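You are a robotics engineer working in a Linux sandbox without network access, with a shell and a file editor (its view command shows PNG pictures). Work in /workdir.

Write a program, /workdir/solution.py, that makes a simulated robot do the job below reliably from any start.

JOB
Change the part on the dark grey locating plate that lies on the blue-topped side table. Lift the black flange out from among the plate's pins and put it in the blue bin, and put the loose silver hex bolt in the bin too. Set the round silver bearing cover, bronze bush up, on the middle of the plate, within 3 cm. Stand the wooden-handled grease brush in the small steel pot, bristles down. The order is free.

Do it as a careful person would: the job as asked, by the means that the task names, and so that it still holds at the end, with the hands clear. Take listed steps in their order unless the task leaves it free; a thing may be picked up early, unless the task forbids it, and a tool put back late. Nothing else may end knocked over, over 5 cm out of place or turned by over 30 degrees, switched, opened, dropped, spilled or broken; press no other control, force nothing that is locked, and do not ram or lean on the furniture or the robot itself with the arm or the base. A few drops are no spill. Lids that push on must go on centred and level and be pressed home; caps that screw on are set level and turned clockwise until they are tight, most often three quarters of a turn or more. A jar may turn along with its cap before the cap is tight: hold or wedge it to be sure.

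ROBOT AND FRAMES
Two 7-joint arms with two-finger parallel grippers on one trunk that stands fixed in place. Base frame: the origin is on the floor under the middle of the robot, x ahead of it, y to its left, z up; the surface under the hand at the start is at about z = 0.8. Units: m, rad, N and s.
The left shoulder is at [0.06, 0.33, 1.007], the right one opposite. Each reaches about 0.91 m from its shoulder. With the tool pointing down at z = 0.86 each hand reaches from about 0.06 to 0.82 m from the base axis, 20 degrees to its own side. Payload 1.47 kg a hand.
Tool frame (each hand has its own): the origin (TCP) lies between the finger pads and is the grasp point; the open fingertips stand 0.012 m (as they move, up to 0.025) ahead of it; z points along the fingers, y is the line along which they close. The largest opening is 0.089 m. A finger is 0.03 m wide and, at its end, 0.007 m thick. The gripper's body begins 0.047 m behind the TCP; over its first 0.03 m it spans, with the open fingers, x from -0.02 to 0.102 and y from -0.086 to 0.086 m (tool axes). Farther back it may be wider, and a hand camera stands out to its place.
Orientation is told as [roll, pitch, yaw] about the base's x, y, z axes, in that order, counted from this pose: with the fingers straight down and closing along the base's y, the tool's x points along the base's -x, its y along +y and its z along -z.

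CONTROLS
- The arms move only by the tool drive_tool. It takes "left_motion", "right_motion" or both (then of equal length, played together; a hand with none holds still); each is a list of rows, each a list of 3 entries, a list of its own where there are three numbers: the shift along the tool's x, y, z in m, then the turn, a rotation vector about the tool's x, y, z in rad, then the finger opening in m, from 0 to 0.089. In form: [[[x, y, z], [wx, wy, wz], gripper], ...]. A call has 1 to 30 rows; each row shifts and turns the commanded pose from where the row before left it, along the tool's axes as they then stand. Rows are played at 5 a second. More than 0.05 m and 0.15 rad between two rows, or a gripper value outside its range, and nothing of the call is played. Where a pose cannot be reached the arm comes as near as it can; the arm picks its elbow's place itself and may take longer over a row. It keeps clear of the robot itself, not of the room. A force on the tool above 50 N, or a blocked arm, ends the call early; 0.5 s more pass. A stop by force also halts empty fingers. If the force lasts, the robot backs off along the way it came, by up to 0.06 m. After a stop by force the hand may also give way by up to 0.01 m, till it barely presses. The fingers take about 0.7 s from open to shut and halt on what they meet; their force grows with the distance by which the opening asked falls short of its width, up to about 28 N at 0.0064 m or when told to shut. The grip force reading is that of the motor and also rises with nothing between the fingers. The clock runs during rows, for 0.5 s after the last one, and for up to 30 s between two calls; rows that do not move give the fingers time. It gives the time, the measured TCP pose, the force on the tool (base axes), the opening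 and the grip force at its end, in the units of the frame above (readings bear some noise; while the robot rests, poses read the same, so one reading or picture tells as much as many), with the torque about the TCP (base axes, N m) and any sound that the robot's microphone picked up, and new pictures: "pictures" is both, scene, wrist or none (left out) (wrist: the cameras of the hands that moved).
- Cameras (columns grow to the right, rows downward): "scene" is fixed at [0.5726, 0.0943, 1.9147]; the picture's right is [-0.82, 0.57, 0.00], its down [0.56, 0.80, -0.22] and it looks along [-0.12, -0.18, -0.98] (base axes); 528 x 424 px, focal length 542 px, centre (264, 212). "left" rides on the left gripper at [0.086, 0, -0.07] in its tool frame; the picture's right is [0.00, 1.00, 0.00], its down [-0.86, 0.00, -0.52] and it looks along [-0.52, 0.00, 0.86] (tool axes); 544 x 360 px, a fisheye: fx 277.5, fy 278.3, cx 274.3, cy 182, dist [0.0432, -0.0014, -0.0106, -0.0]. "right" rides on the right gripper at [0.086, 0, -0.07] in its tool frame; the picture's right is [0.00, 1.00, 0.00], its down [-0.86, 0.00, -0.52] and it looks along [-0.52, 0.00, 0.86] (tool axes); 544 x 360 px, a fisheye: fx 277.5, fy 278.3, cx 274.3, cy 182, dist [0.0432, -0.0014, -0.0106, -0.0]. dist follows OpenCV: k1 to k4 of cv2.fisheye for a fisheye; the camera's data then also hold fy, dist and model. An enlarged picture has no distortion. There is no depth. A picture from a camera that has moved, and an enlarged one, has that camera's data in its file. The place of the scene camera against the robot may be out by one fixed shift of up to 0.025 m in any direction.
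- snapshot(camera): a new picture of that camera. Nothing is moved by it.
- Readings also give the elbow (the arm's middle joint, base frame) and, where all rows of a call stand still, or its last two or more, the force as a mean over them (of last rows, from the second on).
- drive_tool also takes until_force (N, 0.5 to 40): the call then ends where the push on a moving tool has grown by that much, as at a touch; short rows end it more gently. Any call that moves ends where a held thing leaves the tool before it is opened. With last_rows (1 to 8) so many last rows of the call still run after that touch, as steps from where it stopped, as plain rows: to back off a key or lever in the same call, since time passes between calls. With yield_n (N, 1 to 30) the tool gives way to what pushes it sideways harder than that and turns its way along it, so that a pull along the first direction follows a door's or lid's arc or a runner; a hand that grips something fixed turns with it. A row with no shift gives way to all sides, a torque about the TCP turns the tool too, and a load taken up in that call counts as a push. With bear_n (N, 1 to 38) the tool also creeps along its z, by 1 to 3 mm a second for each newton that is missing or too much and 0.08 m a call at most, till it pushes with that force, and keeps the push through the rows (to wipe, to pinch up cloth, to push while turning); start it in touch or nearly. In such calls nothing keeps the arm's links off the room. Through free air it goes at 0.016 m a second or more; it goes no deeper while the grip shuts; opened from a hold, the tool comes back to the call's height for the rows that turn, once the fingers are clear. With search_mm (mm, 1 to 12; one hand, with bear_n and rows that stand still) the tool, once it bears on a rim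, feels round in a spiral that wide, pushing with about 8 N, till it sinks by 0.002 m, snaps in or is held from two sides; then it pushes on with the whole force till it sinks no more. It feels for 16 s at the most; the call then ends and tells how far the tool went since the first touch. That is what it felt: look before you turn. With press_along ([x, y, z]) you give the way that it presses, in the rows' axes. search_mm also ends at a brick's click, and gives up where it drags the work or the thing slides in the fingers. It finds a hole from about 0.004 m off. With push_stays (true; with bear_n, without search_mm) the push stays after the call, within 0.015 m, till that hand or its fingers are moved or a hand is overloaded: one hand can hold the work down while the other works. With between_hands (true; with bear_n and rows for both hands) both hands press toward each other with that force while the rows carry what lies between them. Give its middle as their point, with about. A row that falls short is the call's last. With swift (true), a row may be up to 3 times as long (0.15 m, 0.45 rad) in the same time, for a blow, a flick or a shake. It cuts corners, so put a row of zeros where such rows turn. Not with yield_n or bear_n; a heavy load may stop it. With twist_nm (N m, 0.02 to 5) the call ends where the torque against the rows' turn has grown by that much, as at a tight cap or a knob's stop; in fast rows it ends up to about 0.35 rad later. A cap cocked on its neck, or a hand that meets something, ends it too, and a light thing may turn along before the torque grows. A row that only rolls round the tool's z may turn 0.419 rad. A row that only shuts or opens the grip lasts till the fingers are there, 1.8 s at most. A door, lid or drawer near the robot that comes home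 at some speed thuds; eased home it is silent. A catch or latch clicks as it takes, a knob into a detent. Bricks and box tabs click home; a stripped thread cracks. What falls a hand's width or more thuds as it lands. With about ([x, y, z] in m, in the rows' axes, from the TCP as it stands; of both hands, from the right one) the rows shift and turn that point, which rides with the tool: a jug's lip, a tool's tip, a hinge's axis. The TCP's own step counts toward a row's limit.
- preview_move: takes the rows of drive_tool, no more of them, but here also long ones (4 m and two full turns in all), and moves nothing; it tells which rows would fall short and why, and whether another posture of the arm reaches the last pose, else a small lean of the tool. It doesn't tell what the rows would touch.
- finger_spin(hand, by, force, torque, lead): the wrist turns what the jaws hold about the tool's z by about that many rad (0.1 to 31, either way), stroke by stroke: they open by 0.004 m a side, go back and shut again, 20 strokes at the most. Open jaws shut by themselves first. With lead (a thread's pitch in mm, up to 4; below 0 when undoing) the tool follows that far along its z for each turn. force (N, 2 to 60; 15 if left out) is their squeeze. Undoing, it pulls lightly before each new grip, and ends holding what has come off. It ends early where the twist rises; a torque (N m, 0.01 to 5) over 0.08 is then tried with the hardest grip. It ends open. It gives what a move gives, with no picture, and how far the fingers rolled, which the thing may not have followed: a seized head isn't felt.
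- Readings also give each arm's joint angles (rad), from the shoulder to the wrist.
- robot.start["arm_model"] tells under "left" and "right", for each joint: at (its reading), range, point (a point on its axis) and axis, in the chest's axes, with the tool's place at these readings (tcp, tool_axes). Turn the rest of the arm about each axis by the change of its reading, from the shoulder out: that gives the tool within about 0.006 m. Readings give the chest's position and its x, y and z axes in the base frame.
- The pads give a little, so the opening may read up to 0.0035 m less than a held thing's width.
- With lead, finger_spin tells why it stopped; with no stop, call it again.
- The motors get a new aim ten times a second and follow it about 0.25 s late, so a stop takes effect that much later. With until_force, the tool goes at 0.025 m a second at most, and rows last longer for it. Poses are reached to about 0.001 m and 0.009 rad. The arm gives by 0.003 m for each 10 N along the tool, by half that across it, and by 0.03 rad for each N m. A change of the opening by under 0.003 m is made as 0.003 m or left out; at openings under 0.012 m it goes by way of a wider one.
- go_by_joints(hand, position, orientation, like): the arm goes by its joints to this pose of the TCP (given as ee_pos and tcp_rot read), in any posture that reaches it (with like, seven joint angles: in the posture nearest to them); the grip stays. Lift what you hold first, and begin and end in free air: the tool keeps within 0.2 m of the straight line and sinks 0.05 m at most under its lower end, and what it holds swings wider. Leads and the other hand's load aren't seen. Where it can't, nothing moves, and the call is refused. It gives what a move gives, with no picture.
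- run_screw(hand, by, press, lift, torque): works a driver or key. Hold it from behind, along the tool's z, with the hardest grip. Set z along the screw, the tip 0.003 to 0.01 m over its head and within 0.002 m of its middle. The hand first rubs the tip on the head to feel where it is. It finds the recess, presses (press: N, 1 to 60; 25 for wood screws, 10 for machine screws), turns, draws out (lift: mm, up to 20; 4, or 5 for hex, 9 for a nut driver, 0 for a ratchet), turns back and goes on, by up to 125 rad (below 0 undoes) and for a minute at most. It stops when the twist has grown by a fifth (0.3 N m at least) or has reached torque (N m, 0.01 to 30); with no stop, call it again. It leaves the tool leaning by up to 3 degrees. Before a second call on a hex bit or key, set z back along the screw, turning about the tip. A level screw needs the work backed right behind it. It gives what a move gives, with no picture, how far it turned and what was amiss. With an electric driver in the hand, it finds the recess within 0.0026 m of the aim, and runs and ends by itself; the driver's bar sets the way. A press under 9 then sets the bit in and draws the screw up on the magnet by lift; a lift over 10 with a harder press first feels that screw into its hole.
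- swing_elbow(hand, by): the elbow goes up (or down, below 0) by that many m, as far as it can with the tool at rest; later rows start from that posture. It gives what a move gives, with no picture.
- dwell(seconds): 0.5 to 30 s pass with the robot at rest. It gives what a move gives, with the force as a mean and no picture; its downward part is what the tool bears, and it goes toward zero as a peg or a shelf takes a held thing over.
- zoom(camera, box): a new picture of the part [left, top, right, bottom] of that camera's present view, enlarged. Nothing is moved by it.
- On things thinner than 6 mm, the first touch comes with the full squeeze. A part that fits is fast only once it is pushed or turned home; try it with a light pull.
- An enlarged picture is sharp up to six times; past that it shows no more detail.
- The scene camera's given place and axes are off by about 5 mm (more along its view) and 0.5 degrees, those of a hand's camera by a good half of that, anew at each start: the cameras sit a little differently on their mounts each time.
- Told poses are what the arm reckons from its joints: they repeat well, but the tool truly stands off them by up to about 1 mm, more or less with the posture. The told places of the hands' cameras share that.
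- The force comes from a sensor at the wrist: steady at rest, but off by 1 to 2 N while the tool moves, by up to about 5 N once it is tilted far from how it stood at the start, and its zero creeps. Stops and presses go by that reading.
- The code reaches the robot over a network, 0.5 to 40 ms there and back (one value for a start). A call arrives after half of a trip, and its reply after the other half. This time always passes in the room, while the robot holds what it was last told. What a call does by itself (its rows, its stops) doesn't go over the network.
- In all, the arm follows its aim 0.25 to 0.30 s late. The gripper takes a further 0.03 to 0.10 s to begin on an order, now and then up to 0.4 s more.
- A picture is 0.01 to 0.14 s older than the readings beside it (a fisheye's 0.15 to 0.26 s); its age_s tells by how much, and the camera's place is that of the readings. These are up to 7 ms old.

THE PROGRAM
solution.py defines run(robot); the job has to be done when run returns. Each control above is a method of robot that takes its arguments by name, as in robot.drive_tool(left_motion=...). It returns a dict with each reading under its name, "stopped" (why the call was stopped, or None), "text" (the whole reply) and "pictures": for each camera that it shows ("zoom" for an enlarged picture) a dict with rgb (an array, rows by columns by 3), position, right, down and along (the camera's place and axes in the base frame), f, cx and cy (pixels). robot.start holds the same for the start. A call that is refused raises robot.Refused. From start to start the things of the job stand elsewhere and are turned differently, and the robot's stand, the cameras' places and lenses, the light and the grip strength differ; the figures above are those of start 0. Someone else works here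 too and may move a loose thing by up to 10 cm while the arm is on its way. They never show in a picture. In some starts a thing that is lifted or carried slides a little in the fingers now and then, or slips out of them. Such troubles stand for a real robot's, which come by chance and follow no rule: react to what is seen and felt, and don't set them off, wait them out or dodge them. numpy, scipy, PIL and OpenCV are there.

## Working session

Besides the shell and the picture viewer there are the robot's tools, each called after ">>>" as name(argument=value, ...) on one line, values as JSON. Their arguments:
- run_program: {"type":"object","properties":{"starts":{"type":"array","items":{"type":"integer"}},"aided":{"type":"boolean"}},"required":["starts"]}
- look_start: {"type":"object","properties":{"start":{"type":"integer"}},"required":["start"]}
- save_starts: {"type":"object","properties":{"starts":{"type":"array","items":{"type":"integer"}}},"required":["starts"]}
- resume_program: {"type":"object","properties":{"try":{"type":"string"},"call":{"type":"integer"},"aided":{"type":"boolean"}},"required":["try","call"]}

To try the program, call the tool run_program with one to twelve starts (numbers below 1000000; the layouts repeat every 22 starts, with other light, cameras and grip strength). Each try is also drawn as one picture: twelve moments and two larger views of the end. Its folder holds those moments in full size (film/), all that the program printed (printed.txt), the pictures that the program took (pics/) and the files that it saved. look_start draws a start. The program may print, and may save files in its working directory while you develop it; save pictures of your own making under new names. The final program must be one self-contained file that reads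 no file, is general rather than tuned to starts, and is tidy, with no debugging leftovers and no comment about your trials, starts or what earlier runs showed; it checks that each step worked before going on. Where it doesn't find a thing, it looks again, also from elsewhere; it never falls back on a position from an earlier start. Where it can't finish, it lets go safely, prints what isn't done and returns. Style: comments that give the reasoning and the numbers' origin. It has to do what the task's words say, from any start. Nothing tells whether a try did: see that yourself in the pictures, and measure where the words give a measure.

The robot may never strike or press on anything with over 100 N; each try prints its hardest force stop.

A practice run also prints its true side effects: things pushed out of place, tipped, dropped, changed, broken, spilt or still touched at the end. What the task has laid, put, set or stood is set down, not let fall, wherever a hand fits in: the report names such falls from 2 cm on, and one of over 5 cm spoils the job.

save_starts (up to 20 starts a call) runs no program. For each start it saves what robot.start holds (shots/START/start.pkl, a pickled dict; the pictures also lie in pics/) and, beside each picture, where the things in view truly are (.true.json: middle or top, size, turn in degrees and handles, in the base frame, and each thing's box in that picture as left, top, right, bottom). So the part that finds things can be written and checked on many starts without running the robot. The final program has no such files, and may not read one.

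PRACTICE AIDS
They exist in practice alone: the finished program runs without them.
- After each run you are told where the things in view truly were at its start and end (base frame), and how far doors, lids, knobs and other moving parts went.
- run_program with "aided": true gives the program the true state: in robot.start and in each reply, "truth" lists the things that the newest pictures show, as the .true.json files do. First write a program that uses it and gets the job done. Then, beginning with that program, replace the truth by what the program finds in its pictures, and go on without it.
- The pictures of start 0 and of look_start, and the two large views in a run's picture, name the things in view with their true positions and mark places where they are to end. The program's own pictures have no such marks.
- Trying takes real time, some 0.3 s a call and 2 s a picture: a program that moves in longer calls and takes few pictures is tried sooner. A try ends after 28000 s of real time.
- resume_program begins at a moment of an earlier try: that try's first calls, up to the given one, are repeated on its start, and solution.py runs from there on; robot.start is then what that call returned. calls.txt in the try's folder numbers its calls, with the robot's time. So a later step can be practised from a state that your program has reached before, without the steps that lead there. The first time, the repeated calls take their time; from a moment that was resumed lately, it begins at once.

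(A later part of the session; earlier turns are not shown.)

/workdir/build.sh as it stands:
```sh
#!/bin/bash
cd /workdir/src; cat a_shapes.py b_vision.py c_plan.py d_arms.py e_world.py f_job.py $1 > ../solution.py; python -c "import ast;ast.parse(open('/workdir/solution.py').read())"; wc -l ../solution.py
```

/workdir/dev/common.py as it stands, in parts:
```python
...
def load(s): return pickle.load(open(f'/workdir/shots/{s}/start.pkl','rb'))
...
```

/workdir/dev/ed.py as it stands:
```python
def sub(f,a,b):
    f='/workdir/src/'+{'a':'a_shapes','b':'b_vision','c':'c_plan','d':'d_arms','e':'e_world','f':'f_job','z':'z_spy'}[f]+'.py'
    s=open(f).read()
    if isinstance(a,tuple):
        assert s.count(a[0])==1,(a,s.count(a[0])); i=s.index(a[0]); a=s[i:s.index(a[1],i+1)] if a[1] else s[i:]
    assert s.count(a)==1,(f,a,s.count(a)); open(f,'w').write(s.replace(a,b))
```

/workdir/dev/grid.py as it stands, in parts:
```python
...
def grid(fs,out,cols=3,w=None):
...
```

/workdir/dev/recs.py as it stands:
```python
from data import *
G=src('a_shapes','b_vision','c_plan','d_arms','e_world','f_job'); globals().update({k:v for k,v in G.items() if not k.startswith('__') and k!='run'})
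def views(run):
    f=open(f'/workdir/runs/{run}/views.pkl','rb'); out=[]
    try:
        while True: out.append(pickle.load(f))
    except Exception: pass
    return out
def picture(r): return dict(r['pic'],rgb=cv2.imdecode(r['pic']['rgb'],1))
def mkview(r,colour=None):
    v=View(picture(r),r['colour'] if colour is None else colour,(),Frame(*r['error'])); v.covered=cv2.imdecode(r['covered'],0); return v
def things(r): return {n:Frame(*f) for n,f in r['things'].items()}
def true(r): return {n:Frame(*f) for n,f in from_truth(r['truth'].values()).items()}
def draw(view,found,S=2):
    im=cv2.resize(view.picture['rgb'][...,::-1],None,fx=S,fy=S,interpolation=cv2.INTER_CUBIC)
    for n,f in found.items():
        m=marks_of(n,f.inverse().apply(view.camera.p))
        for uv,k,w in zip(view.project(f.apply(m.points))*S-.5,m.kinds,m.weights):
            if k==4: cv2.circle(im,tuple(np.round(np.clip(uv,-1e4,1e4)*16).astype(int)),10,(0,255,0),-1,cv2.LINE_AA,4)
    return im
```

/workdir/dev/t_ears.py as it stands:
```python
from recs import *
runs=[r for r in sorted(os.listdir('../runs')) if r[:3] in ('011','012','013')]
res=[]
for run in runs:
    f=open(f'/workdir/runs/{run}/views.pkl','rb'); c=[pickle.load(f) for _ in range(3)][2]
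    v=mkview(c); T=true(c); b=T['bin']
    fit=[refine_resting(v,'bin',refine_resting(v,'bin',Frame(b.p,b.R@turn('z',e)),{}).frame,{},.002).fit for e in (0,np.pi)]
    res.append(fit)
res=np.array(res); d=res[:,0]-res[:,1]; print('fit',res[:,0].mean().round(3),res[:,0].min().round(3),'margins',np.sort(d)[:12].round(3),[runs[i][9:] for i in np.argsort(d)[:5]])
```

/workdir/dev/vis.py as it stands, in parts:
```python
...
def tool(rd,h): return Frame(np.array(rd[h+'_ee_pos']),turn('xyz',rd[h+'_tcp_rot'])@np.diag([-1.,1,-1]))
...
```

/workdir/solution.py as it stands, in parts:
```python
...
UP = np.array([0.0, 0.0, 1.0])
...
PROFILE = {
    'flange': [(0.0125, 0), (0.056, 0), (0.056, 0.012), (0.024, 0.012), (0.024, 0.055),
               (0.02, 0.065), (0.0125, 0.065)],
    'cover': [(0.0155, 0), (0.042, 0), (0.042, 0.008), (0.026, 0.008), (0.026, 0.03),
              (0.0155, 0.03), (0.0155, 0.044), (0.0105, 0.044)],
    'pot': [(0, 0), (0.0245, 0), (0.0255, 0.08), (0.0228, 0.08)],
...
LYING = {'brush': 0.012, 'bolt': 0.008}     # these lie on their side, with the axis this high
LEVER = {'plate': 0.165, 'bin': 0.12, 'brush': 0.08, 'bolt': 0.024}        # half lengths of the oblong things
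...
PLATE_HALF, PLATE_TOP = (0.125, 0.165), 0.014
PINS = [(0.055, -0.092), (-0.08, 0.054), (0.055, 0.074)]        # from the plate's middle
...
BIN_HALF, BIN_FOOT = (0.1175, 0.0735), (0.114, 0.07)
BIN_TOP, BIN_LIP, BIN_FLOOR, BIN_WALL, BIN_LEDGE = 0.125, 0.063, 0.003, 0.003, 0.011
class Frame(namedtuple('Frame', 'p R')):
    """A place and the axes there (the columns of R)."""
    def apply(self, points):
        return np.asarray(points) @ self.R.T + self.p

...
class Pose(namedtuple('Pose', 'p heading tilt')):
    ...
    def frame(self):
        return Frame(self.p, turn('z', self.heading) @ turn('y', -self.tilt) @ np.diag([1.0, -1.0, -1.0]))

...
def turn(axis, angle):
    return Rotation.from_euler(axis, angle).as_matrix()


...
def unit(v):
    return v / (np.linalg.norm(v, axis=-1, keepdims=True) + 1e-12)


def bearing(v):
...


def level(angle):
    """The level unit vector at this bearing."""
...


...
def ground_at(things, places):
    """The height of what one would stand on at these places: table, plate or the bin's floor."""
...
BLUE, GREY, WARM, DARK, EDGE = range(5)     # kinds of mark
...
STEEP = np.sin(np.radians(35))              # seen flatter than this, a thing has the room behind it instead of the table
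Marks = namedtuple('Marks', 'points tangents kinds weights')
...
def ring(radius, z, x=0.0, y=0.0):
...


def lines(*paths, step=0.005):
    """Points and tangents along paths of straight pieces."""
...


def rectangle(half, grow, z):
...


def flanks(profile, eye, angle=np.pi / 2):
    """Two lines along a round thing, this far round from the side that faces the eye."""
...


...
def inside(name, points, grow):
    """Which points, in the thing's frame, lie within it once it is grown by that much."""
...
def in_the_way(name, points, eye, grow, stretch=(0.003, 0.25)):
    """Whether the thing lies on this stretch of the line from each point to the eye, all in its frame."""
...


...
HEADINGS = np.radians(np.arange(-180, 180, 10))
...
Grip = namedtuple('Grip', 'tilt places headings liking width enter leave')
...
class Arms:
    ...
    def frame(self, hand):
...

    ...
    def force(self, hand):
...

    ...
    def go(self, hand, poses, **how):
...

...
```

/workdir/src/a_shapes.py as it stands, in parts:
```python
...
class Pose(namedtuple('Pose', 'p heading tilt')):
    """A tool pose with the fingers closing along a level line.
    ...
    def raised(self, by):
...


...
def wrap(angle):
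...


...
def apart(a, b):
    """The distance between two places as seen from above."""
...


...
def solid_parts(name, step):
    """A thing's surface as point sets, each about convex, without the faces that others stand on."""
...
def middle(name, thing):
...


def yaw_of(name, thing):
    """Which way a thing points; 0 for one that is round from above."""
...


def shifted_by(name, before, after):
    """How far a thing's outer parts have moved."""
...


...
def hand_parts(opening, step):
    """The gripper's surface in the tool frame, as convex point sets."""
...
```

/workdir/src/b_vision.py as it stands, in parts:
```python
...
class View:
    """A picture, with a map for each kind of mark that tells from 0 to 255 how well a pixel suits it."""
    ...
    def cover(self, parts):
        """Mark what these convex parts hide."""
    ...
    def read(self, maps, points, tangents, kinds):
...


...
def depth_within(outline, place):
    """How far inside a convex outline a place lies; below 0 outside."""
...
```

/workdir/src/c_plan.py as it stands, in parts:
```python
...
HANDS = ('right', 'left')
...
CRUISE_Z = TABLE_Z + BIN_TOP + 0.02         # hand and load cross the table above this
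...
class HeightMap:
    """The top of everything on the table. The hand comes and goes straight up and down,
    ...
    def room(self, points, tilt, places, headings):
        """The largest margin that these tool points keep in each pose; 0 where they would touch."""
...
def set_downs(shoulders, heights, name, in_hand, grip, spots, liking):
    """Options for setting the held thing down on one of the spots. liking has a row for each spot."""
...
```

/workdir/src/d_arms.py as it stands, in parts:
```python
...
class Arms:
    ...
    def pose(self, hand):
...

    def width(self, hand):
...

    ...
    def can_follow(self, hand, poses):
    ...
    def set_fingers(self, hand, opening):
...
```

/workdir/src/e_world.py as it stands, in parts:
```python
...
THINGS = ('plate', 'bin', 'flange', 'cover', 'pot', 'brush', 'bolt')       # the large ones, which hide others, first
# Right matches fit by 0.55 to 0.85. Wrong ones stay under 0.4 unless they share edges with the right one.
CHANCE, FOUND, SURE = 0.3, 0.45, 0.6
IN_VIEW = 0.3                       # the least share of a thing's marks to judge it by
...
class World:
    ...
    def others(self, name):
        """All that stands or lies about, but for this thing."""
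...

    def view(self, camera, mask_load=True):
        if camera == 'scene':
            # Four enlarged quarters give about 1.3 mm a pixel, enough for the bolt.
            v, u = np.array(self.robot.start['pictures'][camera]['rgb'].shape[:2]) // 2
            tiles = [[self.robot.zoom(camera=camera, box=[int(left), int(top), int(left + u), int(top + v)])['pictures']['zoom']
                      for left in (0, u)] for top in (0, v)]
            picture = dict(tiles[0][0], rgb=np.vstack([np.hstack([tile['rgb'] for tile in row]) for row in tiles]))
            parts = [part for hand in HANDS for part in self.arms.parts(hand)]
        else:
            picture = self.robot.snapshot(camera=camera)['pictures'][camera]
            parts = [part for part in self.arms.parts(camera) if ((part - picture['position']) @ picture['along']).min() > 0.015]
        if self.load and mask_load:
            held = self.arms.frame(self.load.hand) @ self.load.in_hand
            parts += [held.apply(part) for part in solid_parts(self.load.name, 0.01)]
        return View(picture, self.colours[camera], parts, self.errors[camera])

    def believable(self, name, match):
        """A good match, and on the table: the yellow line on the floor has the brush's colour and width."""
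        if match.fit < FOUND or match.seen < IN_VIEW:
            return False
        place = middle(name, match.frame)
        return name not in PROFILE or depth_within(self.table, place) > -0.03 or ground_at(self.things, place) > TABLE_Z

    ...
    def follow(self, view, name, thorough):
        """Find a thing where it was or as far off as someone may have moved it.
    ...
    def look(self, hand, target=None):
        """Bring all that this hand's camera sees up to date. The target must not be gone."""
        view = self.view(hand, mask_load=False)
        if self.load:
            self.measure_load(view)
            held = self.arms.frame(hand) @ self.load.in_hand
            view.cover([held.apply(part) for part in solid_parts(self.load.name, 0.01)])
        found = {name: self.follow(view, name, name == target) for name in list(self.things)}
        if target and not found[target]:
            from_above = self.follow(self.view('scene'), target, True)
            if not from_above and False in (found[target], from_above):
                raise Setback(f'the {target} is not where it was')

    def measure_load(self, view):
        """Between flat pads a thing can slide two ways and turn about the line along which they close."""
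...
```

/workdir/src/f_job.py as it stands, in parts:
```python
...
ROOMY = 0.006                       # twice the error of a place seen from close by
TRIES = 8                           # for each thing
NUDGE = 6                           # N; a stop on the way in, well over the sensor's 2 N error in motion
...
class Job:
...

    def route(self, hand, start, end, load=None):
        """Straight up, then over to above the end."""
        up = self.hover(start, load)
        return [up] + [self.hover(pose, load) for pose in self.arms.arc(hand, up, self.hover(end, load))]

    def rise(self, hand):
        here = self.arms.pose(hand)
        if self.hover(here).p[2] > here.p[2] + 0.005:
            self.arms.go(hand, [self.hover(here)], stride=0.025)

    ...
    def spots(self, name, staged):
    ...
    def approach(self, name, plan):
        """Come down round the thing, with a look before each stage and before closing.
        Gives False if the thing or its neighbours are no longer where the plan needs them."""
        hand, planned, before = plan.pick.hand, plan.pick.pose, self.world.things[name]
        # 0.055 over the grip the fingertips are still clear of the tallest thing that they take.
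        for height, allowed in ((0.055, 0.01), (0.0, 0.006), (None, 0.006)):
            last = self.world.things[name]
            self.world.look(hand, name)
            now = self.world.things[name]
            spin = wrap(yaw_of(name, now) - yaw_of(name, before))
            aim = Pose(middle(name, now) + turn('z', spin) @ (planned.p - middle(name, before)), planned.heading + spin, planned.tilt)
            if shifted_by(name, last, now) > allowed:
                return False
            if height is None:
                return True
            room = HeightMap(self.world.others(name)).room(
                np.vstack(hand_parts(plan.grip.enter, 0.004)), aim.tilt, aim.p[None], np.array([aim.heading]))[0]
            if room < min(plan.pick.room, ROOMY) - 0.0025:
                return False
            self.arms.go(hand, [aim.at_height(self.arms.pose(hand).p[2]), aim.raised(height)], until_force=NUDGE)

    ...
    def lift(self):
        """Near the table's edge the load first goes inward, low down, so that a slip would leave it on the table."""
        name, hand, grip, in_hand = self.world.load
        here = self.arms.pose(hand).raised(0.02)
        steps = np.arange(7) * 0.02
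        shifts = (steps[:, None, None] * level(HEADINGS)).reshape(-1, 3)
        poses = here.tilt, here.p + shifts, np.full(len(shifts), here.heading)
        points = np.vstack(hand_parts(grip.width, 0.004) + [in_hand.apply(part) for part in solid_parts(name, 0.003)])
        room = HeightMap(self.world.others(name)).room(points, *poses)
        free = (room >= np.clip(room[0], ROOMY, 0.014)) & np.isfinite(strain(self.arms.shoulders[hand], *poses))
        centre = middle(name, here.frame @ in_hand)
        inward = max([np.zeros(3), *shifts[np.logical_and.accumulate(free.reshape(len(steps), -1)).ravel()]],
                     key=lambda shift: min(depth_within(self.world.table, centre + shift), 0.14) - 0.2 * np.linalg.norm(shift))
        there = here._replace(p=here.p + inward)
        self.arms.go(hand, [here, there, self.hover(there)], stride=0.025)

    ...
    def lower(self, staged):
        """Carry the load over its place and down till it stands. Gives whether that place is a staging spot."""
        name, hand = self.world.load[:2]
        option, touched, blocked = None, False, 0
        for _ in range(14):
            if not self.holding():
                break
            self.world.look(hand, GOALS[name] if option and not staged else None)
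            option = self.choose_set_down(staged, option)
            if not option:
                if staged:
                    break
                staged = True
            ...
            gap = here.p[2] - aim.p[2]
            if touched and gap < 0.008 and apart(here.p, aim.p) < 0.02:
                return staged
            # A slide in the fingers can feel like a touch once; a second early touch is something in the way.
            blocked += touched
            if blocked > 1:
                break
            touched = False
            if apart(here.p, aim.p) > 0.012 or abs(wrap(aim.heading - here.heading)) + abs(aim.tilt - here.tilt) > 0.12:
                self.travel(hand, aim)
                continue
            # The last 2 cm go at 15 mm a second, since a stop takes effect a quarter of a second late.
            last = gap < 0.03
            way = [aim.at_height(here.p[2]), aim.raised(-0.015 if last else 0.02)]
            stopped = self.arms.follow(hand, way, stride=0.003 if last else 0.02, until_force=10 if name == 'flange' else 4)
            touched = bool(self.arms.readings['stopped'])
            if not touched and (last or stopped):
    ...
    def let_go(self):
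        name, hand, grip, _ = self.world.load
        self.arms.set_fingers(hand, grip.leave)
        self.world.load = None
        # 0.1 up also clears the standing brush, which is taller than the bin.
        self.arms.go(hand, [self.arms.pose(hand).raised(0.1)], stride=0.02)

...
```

```bash
cd /workdir/dev; cp -r ../src /tmp/src_before_tidy; python - <<'E'
from ed import sub
# ---- a
sub('a',('"""Change the part on','from collections'),'''"""Change the part on the locating plate and tidy away the bolt and the brush.

Each thing is known by its shape only; where it is comes from the pictures.
Each transfer runs: find everything from above, plan grip and set-down together, look again
from close by, grip, check the width, carry, look again, lower until it touches, let go.
The next look from above checks the result; whatever is not in its place then is done again.
Units are m, rad and N, in the robot's base frame unless a comment says otherwise.
"""
''')
sub('a',"""for part in finger]



""","""for part in finger]


""")
# ---- b
sub('b',"""STEEP = np.sin(np.radians(35))              # seen flatter than this, a thing has the room behind it instead of the table""",
"""STEEP = np.sin(np.radians(35))              # seen flatter than this, a thing has the room behind it, not the table""")
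sub('b',("def mark_groups(name, eye):","def inside("),'''def plate_marks():
    """A grey rectangle with three dark pins."""
    groups = [(EDGE, 4, rectangle(PLATE_HALF, 0, PLATE_TOP)),
              (GREY, 2, rectangle(PLATE_HALF, -0.01, PLATE_TOP)), (GREY, -2, rectangle(PLATE_HALF, 0.012, 0.007))]
    for x, y in PINS:
        groups += [(EDGE, 0.5, ring(0.025, 0.034, x, y)),
                   (DARK, 1, ring(0.016, 0.0445, x, y)), (DARK, -1, ring(0.036, 0.034, x, y))]
    return groups


def bin_marks():
    """A blue box. From straight above, only the ledge and the side walls' front ends tell front from back."""
    (x, y), top, lip = BIN_HALF, BIN_TOP, BIN_LIP

    def rim(grow):
        side = np.array([(-x - grow, y + grow, lip), (-x - grow, y + grow, top), (x + grow, y + grow, top)])
        return lines([*side, *side[::-1] * [1, -1, 1], side[0]], step=0.01)

    def front_ends(*path):
        return lines(*[[(a - x, side * (y - b), top) for a, b in path] for side in (1, -1)], step=0.002)

    ledge = lines([(x - BIN_LEDGE, side * (y - BIN_LEDGE), top - BIN_LEDGE) for side in (1, -1)])
    return [(EDGE, 5, rim(0)), (EDGE, 1, ledge), (EDGE, 1, front_ends((0, 0.002), (0, BIN_LEDGE))),
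            (EDGE, 2, rectangle(BIN_FOOT, 0, 0)), (EDGE, 1, rectangle(BIN_FOOT, -0.002, BIN_FLOOR)),
            (BLUE, 3, rim(-0.003)), (BLUE, 1, front_ends((0.002, 0.003), (0.002, 0.009))), (BLUE, -3, rim(0.008)),
            (BLUE, 1, rectangle(BIN_FOOT, -0.015, BIN_FLOOR)), (BLUE, -3, rectangle(BIN_FOOT, 0.012, 0))]


def bolt_marks(eye):
    """The bolt lies with its x up and its tip 3 mm down. It looks grey only where it mirrors the room: on the
    head's top, on the next face if seen from aside, and on the shank in a band half way round toward the eye."""
    def band(path, step):
        path = np.array(path) @ turn('z', bearing(eye) / 2).T
        return lines(path - np.outer(path[:, 2] / 0.048, [0.003, 0, 0]), step=step)

    def faces(path, step):
        angles = (0, np.copysign(np.pi / 3, bearing(eye))) if abs(bearing(eye)) > np.pi / 6 else (0,)
        return lines(*[np.array(path) @ turn('z', angle).T for angle in angles], step=step)

    head = [(0.008, y, z) for y, z in ((-0.0046, 0.008), (-0.0046, 0), (0.0046, 0), (0.0046, 0.008))]
    shank = [(0.003, y, z) for y, z in ((-0.004, 0.01), (-0.004, 0.048), (0.004, 0.048), (0.004, 0.01))]
    around = [(0.005, y, z) for y, z in ((0.009, 0.012), (0.009, 0.054), (-0.009, 0.054), (-0.009, 0.012))]
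    behind = [(0.005, y, z) for y, z in ((0.013, 0.008), (0.008, -0.007), (-0.008, -0.007), (-0.013, 0.008))]
    return [(EDGE, 2, faces(head, 0.002)), (EDGE, 3, band(shank, 0.003)),
            (GREY, 1.5, faces([(0.008, -0.004, 0.004), (0.008, 0.004, 0.004)], 0.001)),
            (GREY, 3, band([(0.005, 0, 0.01), (0.005, 0, 0.047)], 0.002)),
            (GREY, -3, band(around, 0.003)), (GREY, -2, lines(behind, step=0.003))]


def mark_groups(name, eye):
    """(kind, weight, points and tangents) in the thing's frame. The plainer a feature shows, the more it weighs.
    Each colour also has marks of opposite weight where it must not be, so that a bare surface scores nothing."""
    if name == 'plate':
        return plate_marks()
    if name == 'bin':
        return bin_marks()
    if name == 'bolt':
        return bolt_marks(eye)
    if name == 'flange':                    # a dark bore in a bright hub, which unlike the cover's is not bronze
        return [(EDGE, 2, ring(0.0125, 0.065)), (EDGE, 2, ring(0.02, 0.065)), (EDGE, 3, ring(0.056, 0.012)),
                (DARK, 2, ring(0.008, 0.065)), (DARK, -2, ring(0.016, 0.065)), (WARM, -3, ring(0.014, 0.065))]
    if name == 'cover':                     # with the bronze bush up
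        return [(EDGE, 3, ring(0.042, 0.008)), (EDGE, 1.5, ring(0.0155, 0.044)), (EDGE, 1.5, ring(0.0105, 0.044)),
                (WARM, 3, ring(0.013, 0.044)), (WARM, -3, ring(0.034, 0.008))]
    profile = PROFILE[name]
    if name == 'pot':
        # Its outside mirrors the table, which leaves the rim and, from above, the grey inside to go by.
        rim, sides = [(EDGE, 3, ring(0.0255, 0.08)), (EDGE, 3, ring(0.0228, 0.08))], flanks(profile[1:3], eye)
        if unit(eye - 0.08 * UP)[2] < STEEP:
            return rim + [(EDGE, 6, sides)]
        return rim + [(EDGE, 1, sides), (GREY, 2, ring(0.019, 0.08)), (GREY, -2, ring(0.032, 0.08))]
    # On the brush, the steel ferrule between warm bristles and warm handle tells which end is which.
    bristles, ferrule, handle = [flanks(part, eye, 0.4) for part in (profile[1:3], profile[2:4], profile[3:6])]
    around = flanks([(0, -0.008), (0.018, 0), (0.015, 0.165), (0, 0.173)], eye)
    return [(EDGE, 3, flanks(profile[1:-1], eye)), *[(EDGE, 1, ring(r, z)) for r, z in profile[1:4]],
            (WARM, 1.5, bristles), (WARM, -1.5, ferrule), (WARM, 3, handle), (WARM, -3, around)]


''')
sub('b',("    # A mark beside the thing is also","    marks = Marks(*[field[keep]"),'''    # A mark beside the thing is also of no use with the thing behind it.
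    beside = ~inside(name, marks.points, 0.002) & (marks.weights < 0)
    keep = ~(beside & in_the_way(name, marks.points, eye, 0.001, (-0.15, 0)))
    if name != 'bolt':                      # whose marks all face the eye
        keep &= ~in_the_way(name, marks.points, eye, -0.0007)
''')
sub('b',"""        return Frame(place + LYING[name] * UP - PROFILE[name][-1][1] / 2 * level(yaw), turn('z', yaw + np.pi) @ turn('y', -np.pi / 2))
""","""        foot = place + LYING[name] * UP - PROFILE[name][-1][1] / 2 * level(yaw)
        return Frame(foot, turn('z', yaw + np.pi) @ turn('y', -np.pi / 2))
""")
sub('b',("    step, turns = {'plate'","    model = resting"),"""    step = {'plate': 0.008, 'bin': 0.006, 'brush': 0.004}.get(name, 0.002)      # about a fortieth of its length
    turns = 1 if name not in LEVER else 36 if name == 'bolt' else 72            # its ends then move by two steps
""")
sub('b',("    pad = [(-0.014","def edges_of"),'''    pad = [(-0.014, 0.0448, -0.023), (-0.014, 0.0448, 0.01), (0.012, 0.0448, 0.01)]
    back = [(0.013, 0.0474, 0.0118), (0.013, 0.0537, 0.0118), (0.013, 0.0547, -0.026)]
    link = [(0.013, 0.063, -0.039), (0.013, 0.0706, -0.047)]
    paths = [tool.apply(np.multiply(path, [1, side, 1])) for path in (pad, back, link) for side in (1, -1)]
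    return lines(*paths, step=0.001)


''')
sub('b',"""    bare = cv2.morphologyEx(((blue + grey + warm < 0.5) & (dark < 0.4)).astype(np.uint8), cv2.MORPH_OPEN, np.ones((5, 5)))
""","""    bare = (blue + grey + warm < 0.5) & (dark < 0.4)
    bare = cv2.morphologyEx(bare.astype(np.uint8), cv2.MORPH_OPEN, np.ones((5, 5)))
""")
# ---- c
sub('c',"""        ground = ground_at(things, np.moveaxis(np.indices(self.SIZE) + 0.5, 0, -1) * self.CELL + self.CORNER).astype(np.float32)
""","""        places = np.moveaxis(np.indices(self.SIZE) + 0.5, 0, -1) * self.CELL + self.CORNER
        ground = ground_at(things, places).astype(np.float32)
""")
sub('c',"""            yield Grip(tilt, hub - 0.005 * np.sin(tilt) * level(HEADINGS), HEADINGS, 0.004 - 0.004 * tilt, 0.048, 0.072, 0.062)
""","""            places = hub - 0.005 * np.sin(tilt) * level(HEADINGS)
            yield Grip(tilt, places, HEADINGS, 0.004 - 0.004 * tilt, 0.048, 0.072, 0.062)
""")
sub('c',("    # Open fingers need up to 0.1","    best = [i for"),"""    # Open fingers need up to 0.1 around them, and a thing that falls may bounce as far toward the table's edge.
    liking = 0.2 * np.minimum(gap - 0.1, 0) + 0.1 * np.minimum(depth - 0.12, 0)
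    liking -= 0.02 * np.hypot(grid[:, 0] - 0.45, grid[:, 1])        # both arms reach well round (0.45, 0)
""")
# ---- d
sub('d','''    def force(self, hand):
        return np.array(self.readings[hand + '_force'])

''','')
sub('d',("        marks = np.r_[0, np.cumsum(costs)]","        # The last row stands still"),'''        stations = np.r_[0, np.cumsum(costs)]
        # Short rows at both ends start and stop a load gently.
        count = int(np.ceil(stations[-1])) + (2 if stations[-1] > 0.5 else 0)
        speeds = np.minimum(np.minimum(np.arange(1, count + 1), np.arange(count, 0, -1)), 3)
        times = np.minimum(np.r_[0, np.cumsum(speeds)] / speeds.sum() * stations[-1], stations[-1])
        places = np.stack([np.interp(times, stations, c) for c in np.array([f.p for f in frames]).T], -1)
        axes = Slerp(stations, Rotation.from_matrix([f.R for f in frames]))(times).as_matrix()
''')
E
cd ..; ./build.sh; python dev/lint.py; awk 'length>120{print NR": "$0}' solution.py
```

```text
1446 ../solution.py
unused method force
shadows follow ramp
unused local let_go name
long [(220, 121), (351, 127), (353, 123), (358, 125), (386, 125), (387, 138), (452, 126), (453, 123), (462, 134), (468, 125), (580, 126), (599, 122), (637, 128), (726, 127), (780, 125), (781, 128), (1001, 128), (1007, 129), (1123, 125), (1145, 121), (1146, 121), (1254, 141), (1271, 134), (1317, 127), (1326, 122), (1328, 146), (1333, 124), (1371, 124)]
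blank runs [207, 944] trailing 0
220: STEEP = np.sin(np.radians(35))              # seen flatter than this, a thing has the room behind it instead of the table
351:             (DARK, 1, ring(0.016, 0.0445, x, y)), (DARK, -1, ring(0.036, 0.034, x, y)), (EDGE, 0.5, ring(0.025, 0.034, x, y)))]
353:                        (GREY, 2, rectangle(PLATE_HALF, -0.01, PLATE_TOP)), (GREY, -2, rectangle(PLATE_HALF, 0.012, 0.007))]
358:             return lines([(-x, y, lip), (-x, y, top), (x, y, top), (x, -y, top), (-x, -y, top), (-x, -y, lip), (-x, y, lip)],
386:                 (WARM, 1.5, flanks(profile[1:3], eye, 0.4)), (WARM, -1.5, flanks(profile[2:4], eye, 0.4)),    # steel ferrule
387:                 (WARM, 3, flanks(profile[3:6], eye, 0.4)), (WARM, -3, flanks([(0, -0.008), (0.018, 0), (0.015, 0.165), (0, 0.173)], eye))]
452:     backed = ~inside(name, marks.points, 0.002) & (marks.weights < 0) & in_the_way(name, marks.points, eye, 0.001, (-0.15, 0))
453:     keep = ~backed & (~in_the_way(name, marks.points, eye, -0.0007) | (name == 'bolt'))     # the bolt's marks face the eye
462:         return Frame(place + LYING[name] * UP - PROFILE[name][-1][1] / 2 * level(yaw), turn('z', yaw + np.pi) @ turn('y', -np.pi / 2))
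468:     step, turns = {'plate': (0.008, 72), 'bin': (0.006, 72), 'brush': (0.004, 72), 'bolt': (0.002, 36)}.get(name, (0.002, 1))
580:     return lines(*[tool.apply(np.multiply(path, [1, side, 1])) for path in (pad, back, link) for side in (1, -1)], step=0.001)
599:     bare = cv2.morphologyEx(((blue + grey + warm < 0.5) & (dark < 0.4)).astype(np.uint8), cv2.MORPH_OPEN, np.ones((5, 5)))
637:         ground = ground_at(things, np.moveaxis(np.indices(self.SIZE) + 0.5, 0, -1) * self.CELL + self.CORNER).astype(np.float32)
726:             yield Grip(tilt, hub - 0.005 * np.sin(tilt) * level(HEADINGS), HEADINGS, 0.004 - 0.004 * tilt, 0.048, 0.072, 0.062)
780:     # Open fingers need up to 0.1 around them, a thing that falls may bounce as far, and both arms reach well near (0.45, 0).
781:     liking = 0.2 * np.minimum(gap, 0.1) + 0.1 * np.minimum(depth, 0.12) - 0.02 * np.hypot(grid[:, 0] - 0.45, grid[:, 1]) - 0.032
1001:             tiles = [[self.robot.zoom(camera=camera, box=[int(left), int(top), int(left + u), int(top + v)])['pictures']['zoom']
1007:             parts = [part for part in self.arms.parts(camera) if ((part - picture['position']) @ picture['along']).min() > 0.015]
1123: # The flange goes first: it frees the plate and needs the bin's whole width. The brush goes last: standing, it is in the way.
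1145:         points = hand_parts(0.02, 0.02) + ([load.in_hand.apply(np.vstack(solid_parts(load.name, 0.01)))] if load else [])
1146:         cruise = CRUISE_Z + (0.045 if self.world.standing_brush else 0)         # it stands that much taller than the bin
1254:             if self.arms.can_follow(hand, self.route(hand, self.arms.pose(hand), pick) + [pick] + self.route(hand, pick, put, load) + [put]):
1271:             aim = Pose(middle(name, now) + turn('z', spin) @ (planned.p - middle(name, before)), planned.heading + spin, planned.tilt)
1317:                      key=lambda shift: min(depth_within(self.world.table, centre + shift), 0.14) - 0.2 * np.linalg.norm(shift))
1326:         """A set-down for the load as it now sits, the one chosen before if that still has room; None if there is none."""
1328:         options = set_downs({hand: self.arms.shoulders[hand]}, HeightMap(self.world.others(name)), name, in_hand, grip, *self.spots(name, staged))
1333:             if nearest and apart(nearest.pose.p, chosen.pose.p) < 0.012 and abs(nearest.pose.tilt - chosen.pose.tilt) < 0.1:
1371:             stopped = self.arms.follow(hand, way, stride=0.003 if last else 0.02, until_force=10 if name == 'flange' else 4)Traceback (most recent call last):
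  File "<stdin>", line 12, in <module>
  File "/workdir/dev/ed.py", line 6, in sub
    assert s.count(a)==1,(f,a,s.count(a)); open(f,'w').write(s.replace(a,b))
           ^^^^^^^^^^^^^
AssertionError: ('/workdir/src/a_shapes.py', 'for part in finger]\n\n\n\n', 0)
```

```bash
cd /workdir; ls -t /tmp/bash_jobs.$UID/ | head -3 | while read d; do ls -la /tmp/bash_jobs.$UID/$d; done; grep -rl "def plate_marks" /tmp 2>/dev/null | head
```

```text
total 16
drwx------ 2 agent agent 4096 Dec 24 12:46 .
drwx------ 3 agent agent 4096 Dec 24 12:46 ..
-rw-r--r-- 1 agent agent    5 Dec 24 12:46 pid
-rw-r--r-- 1 agent agent    0 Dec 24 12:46 stderr
-rw-r--r-- 1 agent agent    0 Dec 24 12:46 stdout
-rw-r--r-- 1 agent agent  312 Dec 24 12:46 waiter
```

```bash
cd /workdir; cat > build.sh <<'E'
#!/bin/bash
cd /workdir/src; python - a_shapes.py b_vision.py c_plan.py d_arms.py e_world.py f_job.py $1 <<'P'
import sys,ast
s='\n\n\n'.join(open(f).read().strip('\n') for f in sys.argv[1:])+'\n'; ast.parse(s); open('../solution.py','w').write(s)
P
wc -l ../solution.py
E
cd dev; cat >> ed.py <<'E'
_sub=sub
def sub(*a):
    try: _sub(*a)
    except Exception as e: print('FAILED',str(e)[:200])
E
python - <<'E'
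from ed import sub
sub('b',"""a thing has the room behind it instead of the table""","""a thing has the room behind it, not the table""")
sub('b',("def mark_groups(name, eye):","def inside("),'''def plate_marks():
    """A grey rectangle with three dark pins."""
    groups = [(EDGE, 4, rectangle(PLATE_HALF, 0, PLATE_TOP)),
              (GREY, 2, rectangle(PLATE_HALF, -0.01, PLATE_TOP)), (GREY, -2, rectangle(PLATE_HALF, 0.012, 0.007))]
    for x, y in PINS:
        groups += [(EDGE, 0.5, ring(0.025, 0.034, x, y)),
                   (DARK, 1, ring(0.016, 0.0445, x, y)), (DARK, -1, ring(0.036, 0.034, x, y))]
    return groups


def bin_marks():
    """A blue box. From straight above, only the ledge and the side walls' front ends tell front from back."""
    (x, y), top, lip = BIN_HALF, BIN_TOP, BIN_LIP

    def rim(grow):
        side = np.array([(-x - grow, y + grow, lip), (-x - grow, y + grow, top), (x + grow, y + grow, top)])
        return lines([*side, *(side[::-1] * [1, -1, 1]), side[0]], step=0.01)

    def front_ends(*path):
        return lines(*[[(a - x, side * (y - b), top) for a, b in path] for side in (1, -1)], step=0.002)

    ledge = lines([(x - BIN_LEDGE, side * (y - BIN_LEDGE), top - BIN_LEDGE) for side in (1, -1)])
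    return [(EDGE, 5, rim(0)), (EDGE, 1, ledge), (EDGE, 1, front_ends((0, 0.002), (0, BIN_LEDGE))),
            (EDGE, 2, rectangle(BIN_FOOT, 0, 0)), (EDGE, 1, rectangle(BIN_FOOT, -0.002, BIN_FLOOR)),
            (BLUE, 3, rim(-0.003)), (BLUE, 1, front_ends((0.002, 0.003), (0.002, 0.009))), (BLUE, -3, rim(0.008)),
            (BLUE, 1, rectangle(BIN_FOOT, -0.015, BIN_FLOOR)), (BLUE, -3, rectangle(BIN_FOOT, 0.012, 0))]


def bolt_marks(eye):
    """The bolt lies with its x up and its tip 3 mm down. It looks grey only where it mirrors the room: on the
    head's top, on the next face if seen from aside, and on the shank in a band half way round toward the eye."""
    def band(path, step):
        path = np.array(path) @ turn('z', bearing(eye) / 2).T
        return lines(path - np.outer(path[:, 2] / 0.048, [0.003, 0, 0]), step=step)

    def faces(path, step):
        angles = (0, np.copysign(np.pi / 3, bearing(eye))) if abs(bearing(eye)) > np.pi / 6 else (0,)
        return lines(*[np.array(path) @ turn('z', angle).T for angle in angles], step=step)

    head = [(0.008, y, z) for y, z in ((-0.0046, 0.008), (-0.0046, 0), (0.0046, 0), (0.0046, 0.008))]
    shank = [(0.003, y, z) for y, z in ((-0.004, 0.01), (-0.004, 0.048), (0.004, 0.048), (0.004, 0.01))]
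    around = [(0.005, y, z) for y, z in ((0.009, 0.012), (0.009, 0.054), (-0.009, 0.054), (-0.009, 0.012))]
    behind = [(0.005, y, z) for y, z in ((0.013, 0.008), (0.008, -0.007), (-0.008, -0.007), (-0.013, 0.008))]
    return [(EDGE, 2, faces(head, 0.002)), (EDGE, 3, band(shank, 0.003)),
            (GREY, 1.5, faces([(0.008, -0.004, 0.004), (0.008, 0.004, 0.004)], 0.001)),
            (GREY, 3, band([(0.005, 0, 0.01), (0.005, 0, 0.047)], 0.002)),
            (GREY, -3, band(around, 0.003)), (GREY, -2, lines(behind, step=0.003))]


def mark_groups(name, eye):
    """(kind, weight, points and tangents) in the thing's frame. The plainer a feature shows, the more it weighs.
    Each colour also has marks of opposite weight where it must not be, so that a bare surface scores nothing."""
    if name == 'plate':
        return plate_marks()
    if name == 'bin':
        return bin_marks()
    if name == 'bolt':
        return bolt_marks(eye)
    if name == 'flange':                    # a dark bore in a bright hub, which unlike the cover's is not bronze
        return [(EDGE, 2, ring(0.0125, 0.065)), (EDGE, 2, ring(0.02, 0.065)), (EDGE, 3, ring(0.056, 0.012)),
                (DARK, 2, ring(0.008, 0.065)), (DARK, -2, ring(0.016, 0.065)), (WARM, -3, ring(0.014, 0.065))]
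    if name == 'cover':                     # with the bronze bush up
        return [(EDGE, 3, ring(0.042, 0.008)), (EDGE, 1.5, ring(0.0155, 0.044)), (EDGE, 1.5, ring(0.0105, 0.044)),
                (WARM, 3, ring(0.013, 0.044)), (WARM, -3, ring(0.034, 0.008))]
    profile = PROFILE[name]
    if name == 'pot':
        # Its outside mirrors the table, which leaves the rim and, from above, the grey inside to go by.
        rim, sides = [(EDGE, 3, ring(0.0255, 0.08)), (EDGE, 3, ring(0.0228, 0.08))], flanks(profile[1:3], eye)
        if unit(eye - 0.08 * UP)[2] < STEEP:
            return rim + [(EDGE, 6, sides)]
        return rim + [(EDGE, 1, sides), (GREY, 2, ring(0.019, 0.08)), (GREY, -2, ring(0.032, 0.08))]
    # On the brush, the steel ferrule between warm bristles and warm handle tells which end is which.
    bristles, ferrule, handle = [flanks(part, eye, 0.4) for part in (profile[1:3], profile[2:4], profile[3:6])]
    around = flanks([(0, -0.008), (0.018, 0), (0.015, 0.165), (0, 0.173)], eye)
    return [(EDGE, 3, flanks(profile[1:-1], eye)), *[(EDGE, 1, ring(r, z)) for r, z in profile[1:4]],
            (WARM, 1.5, bristles), (WARM, -1.5, ferrule), (WARM, 3, handle), (WARM, -3, around)]


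''')
sub('b',("    # A mark beside the thing is also","    marks = Marks(*[field[keep]"),'''    # A mark beside the thing is also of no use with the thing behind it.
    beside = ~inside(name, marks.points, 0.002) & (marks.weights < 0)
    keep = ~(beside & in_the_way(name, marks.points, eye, 0.001, (-0.15, 0)))
    if name != 'bolt':                      # whose marks all face the eye
        keep &= ~in_the_way(name, marks.points, eye, -0.0007)
''')
sub('b',"""        return Frame(place + LYING[name] * UP - PROFILE[name][-1][1] / 2 * level(yaw), turn('z', yaw + np.pi) @ turn('y', -np.pi / 2))
""","""        foot = place + LYING[name] * UP - PROFILE[name][-1][1] / 2 * level(yaw)
        return Frame(foot, turn('z', yaw + np.pi) @ turn('y', -np.pi / 2))
""")
sub('b',("    step, turns = {'plate'","    model = resting"),"""    step = {'plate': 0.008, 'bin': 0.006, 'brush': 0.004}.get(name, 0.002)      # about a fortieth of its length
    turns = 1 if name not in LEVER else 36 if name == 'bolt' else 72            # each moves its ends by two steps
""")
sub('b',"""    return lines(*[tool.apply(np.multiply(path, [1, side, 1])) for path in (pad, back, link) for side in (1, -1)], step=0.001)
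""",'''    paths = [tool.apply(np.multiply(path, [1, side, 1])) for path in (pad, back, link) for side in (1, -1)]
    return lines(*paths, step=0.001)
''')
sub('b',"""    bare = cv2.morphologyEx(((blue + grey + warm < 0.5) & (dark < 0.4)).astype(np.uint8), cv2.MORPH_OPEN, np.ones((5, 5)))
""","""    bare = (blue + grey + warm < 0.5) & (dark < 0.4)
    bare = cv2.morphologyEx(bare.astype(np.uint8), cv2.MORPH_OPEN, np.ones((5, 5)))
""")
sub('c',"""        ground = ground_at(things, np.moveaxis(np.indices(self.SIZE) + 0.5, 0, -1) * self.CELL + self.CORNER).astype(np.float32)
""","""        places = np.moveaxis(np.indices(self.SIZE) + 0.5, 0, -1) * self.CELL + self.CORNER
        ground = ground_at(things, places).astype(np.float32)
""")
sub('c',"""            yield Grip(tilt, hub - 0.005 * np.sin(tilt) * level(HEADINGS), HEADINGS, 0.004 - 0.004 * tilt, 0.048, 0.072, 0.062)
""","""            places = hub - 0.005 * np.sin(tilt) * level(HEADINGS)
            yield Grip(tilt, places, HEADINGS, 0.004 - 0.004 * tilt, 0.048, 0.072, 0.062)
""")
sub('c',("    # Open fingers need up to 0.1","    best = [i for"),"""    # Open fingers need up to 0.1 around them, and a thing that falls may bounce as far toward the table's edge.
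    liking = 0.2 * np.minimum(gap - 0.1, 0) + 0.1 * np.minimum(depth - 0.12, 0)
    liking -= 0.02 * np.hypot(grid[:, 0] - 0.45, grid[:, 1])        # both arms reach well round (0.45, 0)
""")
sub('d','''    def force(self, hand):
        return np.array(self.readings[hand + '_force'])

''','')
sub('d',("        marks = np.r_[0, np.cumsum(costs)]","        # The last row stands still"),'''        stations = np.r_[0, np.cumsum(costs)]
        # Short rows at both ends start and stop a load gently.
        count = int(np.ceil(stations[-1])) + (2 if stations[-1] > 0.5 else 0)
        speeds = np.minimum(np.minimum(np.arange(1, count + 1), np.arange(count, 0, -1)), 3)
        times = np.minimum(np.r_[0, np.cumsum(speeds)] / speeds.sum() * stations[-1], stations[-1])
        places = np.stack([np.interp(times, stations, c) for c in np.array([f.p for f in frames]).T], -1)
        axes = Slerp(stations, Rotation.from_matrix([f.R for f in frames]))(times).as_matrix()
''')
# ---- e
sub('e',("# Right matches fit by","CHANCE, FOUND"),"""# Blur and grain cost a right match about a quarter of its fit. Stray edges give a wrong one less than
# CHANCE; one that overlaps the right one shares some of its edges and may pass FOUND, but not SURE.
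""")
sub('e',("    def view(self, camera","    def believable"),'''    def overview(self):
        """The scene in four enlarged quarters, which give about 1.3 mm a pixel: enough for the bolt."""
        v, u = [size // 2 for size in self.robot.start['pictures']['scene']['rgb'].shape[:2]]
        tiles = [[self.robot.zoom(camera='scene', box=[left, top, left + u, top + v])['pictures']['zoom']
                  for left in (0, u)] for top in (0, v)]
        return dict(tiles[0][0], rgb=np.vstack([np.hstack([tile['rgb'] for tile in row]) for row in tiles]))

    def view(self, camera):
        """A new picture, with what the robot and its load hide marked. A hand's camera first measures its load."""
        if camera == 'scene':
            picture, parts = self.overview(), [part for hand in HANDS for part in self.arms.parts(hand)]
        else:
            picture = self.robot.snapshot(camera=camera)['pictures'][camera]
            parts = [part for part in self.arms.parts(camera)
                     if ((part - picture['position']) @ picture['along']).min() > 0.015]    # those ahead of the lens
        view = View(picture, self.colours[camera], parts, self.errors[camera])
        if self.load:
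            if camera == self.load.hand:
                self.measure_load(view)
            held = self.arms.frame(self.load.hand) @ self.load.in_hand
            view.cover([held.apply(part) for part in solid_parts(self.load.name, 0.01)])
        return view

''')
sub('e',("        view = self.view(hand, mask_load=False)","        found = {"),"        view = self.view(hand)\n")
# ---- f
sub('f',("# The flange goes first","GOALS ="),"""# The flange goes first: it frees the plate and needs the bin's whole width.
# The brush goes last: standing, it is the tallest thing on the table.
""")
sub('f',("        points = hand_parts(0.02, 0.02) +","    def route"),"""        held = [load.in_hand.apply(part) for part in solid_parts(load.name, 0.01)] if load else []
        lowest = pose.frame.apply(np.vstack(hand_parts(0.02, 0.02) + held))[:, 2].min()
        cruise = CRUISE_Z + (0.045 if self.world.standing_brush else 0)     # it stands that much taller than the bin
        return pose.raised(max(0, cruise - lowest))

""")
sub('f',"""            if self.arms.can_follow(hand, self.route(hand, self.arms.pose(hand), pick) + [pick] + self.route(hand, pick, put, load) + [put]):
""","""            way = [*self.route(hand, self.arms.pose(hand), pick), pick, *self.route(hand, pick, put, load), put]
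            if self.arms.can_follow(hand, way):
""")
sub('f',("            spin = wrap(yaw_of(name, now)","            room = HeightMap(self.world.others(name)).room(\n"),"""            if shifted_by(name, last, now) > allowed:
                return False
            if height is None:
                return True
            spin = wrap(yaw_of(name, now) - yaw_of(name, before))
            place = middle(name, now) + turn('z', spin) @ (planned.p - middle(name, before))
            aim = Pose(place, planned.heading + spin, planned.tilt)
""")
sub('f',("        centre = middle(name, here.frame @ in_hand)","        self.arms.go(hand, [here, there"),"""        shifts = [np.zeros(3), *shifts[np.logical_and.accumulate(free.reshape(len(steps), -1)).ravel()]]
        centre = middle(name, here.frame @ in_hand)

        def safety(shift):                  # a thing bounces no farther than it falls, which is 0.14 at the most
            return min(depth_within(self.world.table, centre + shift), 0.14) - 0.2 * np.linalg.norm(shift)

        there = here._replace(p=here.p + max(shifts, key=safety))
""")
sub('f',('        """A set-down for the load as it now sits',"        here = self.arms.pose(hand)\n        best_by"),'''        """A set-down for the load as it now sits, best the one chosen before; None if there is none."""
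        name, hand, grip, in_hand = self.world.load
        options = set_downs({hand: self.arms.shoulders[hand]}, HeightMap(self.world.others(name)),
                            name, in_hand, grip, *self.spots(name, staged))
        if chosen and options:
            alike = [option for option in options if option.pose.heading == chosen.pose.heading
                     and abs(option.pose.tilt - chosen.pose.tilt) < 0.1
                     and option.room >= min(options[0].room, ROOMY + 0.002) - 0.0025]
            nearest = min(alike, key=lambda option: apart(option.pose.p, chosen.pose.p), default=None)
            if nearest and apart(nearest.pose.p, chosen.pose.p) < SIDE_STEP:
                return nearest
''')
sub('f',"if apart(here.p, aim.p) > 0.012 or abs(wrap(aim.heading - here.heading)) + abs(aim.tilt - here.tilt) > 0.12:",
"""turned = abs(wrap(aim.heading - here.heading)) + abs(aim.tilt - here.tilt)
            if apart(here.p, aim.p) > SIDE_STEP or 0.1 * turned > SIDE_STEP:        # the camera stands out by 0.1""")
sub('f',"""            stopped = self.arms.follow(hand, way, stride=0.003 if last else 0.02, until_force=10 if name == 'flange' else 4)
""","""            stopped = self.arms.follow(hand, way, stride=0.003 if last else 0.02, until_force=touch)
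""")
sub('f',"""        option, touched, blocked = None, False, 0
""","""        touch = 10 if name == 'flange' else 4       # most of the flange's 12 N; else twice the sensor's error
        option, touched, blocked = None, False, 0
""")
sub('f',"""TRIES = 8  ""","""SIDE_STEP = 0.012                   # a larger change of aim is made from above everything, not down among the things
TRIES = 8  """)
sub('f',("        name, hand, grip, _ = self.world.load\n        self.arms.set_fingers(hand, grip.leave)","        self.arms.go(hand, [self.arms.pose(hand).raised(0.1)]"),"""        _, hand, grip, _ = self.world.load
        self.arms.set_fingers(hand, grip.leave)
        self.world.load = None
        # 0.1 straight up takes the hand clear of even the brush, whose handle ends 0.055 over the grip.
""")
E
cd ..; ./build.sh; python dev/lint.py
```

```text
1484 ../solution.py
long []
blank runs [] trailing 0
```

```bash
cd /workdir; ./build.sh z_spy.py; cd dev; python t_ears.py
```

```text
1548 ../solution.py
fit 0.735 0.611 margins [0.04  0.043 0.05  0.056 0.064 0.073 0.074 0.076 0.077 0.082 0.083 0.083] ['82', '58', '118', '61', '116']
```

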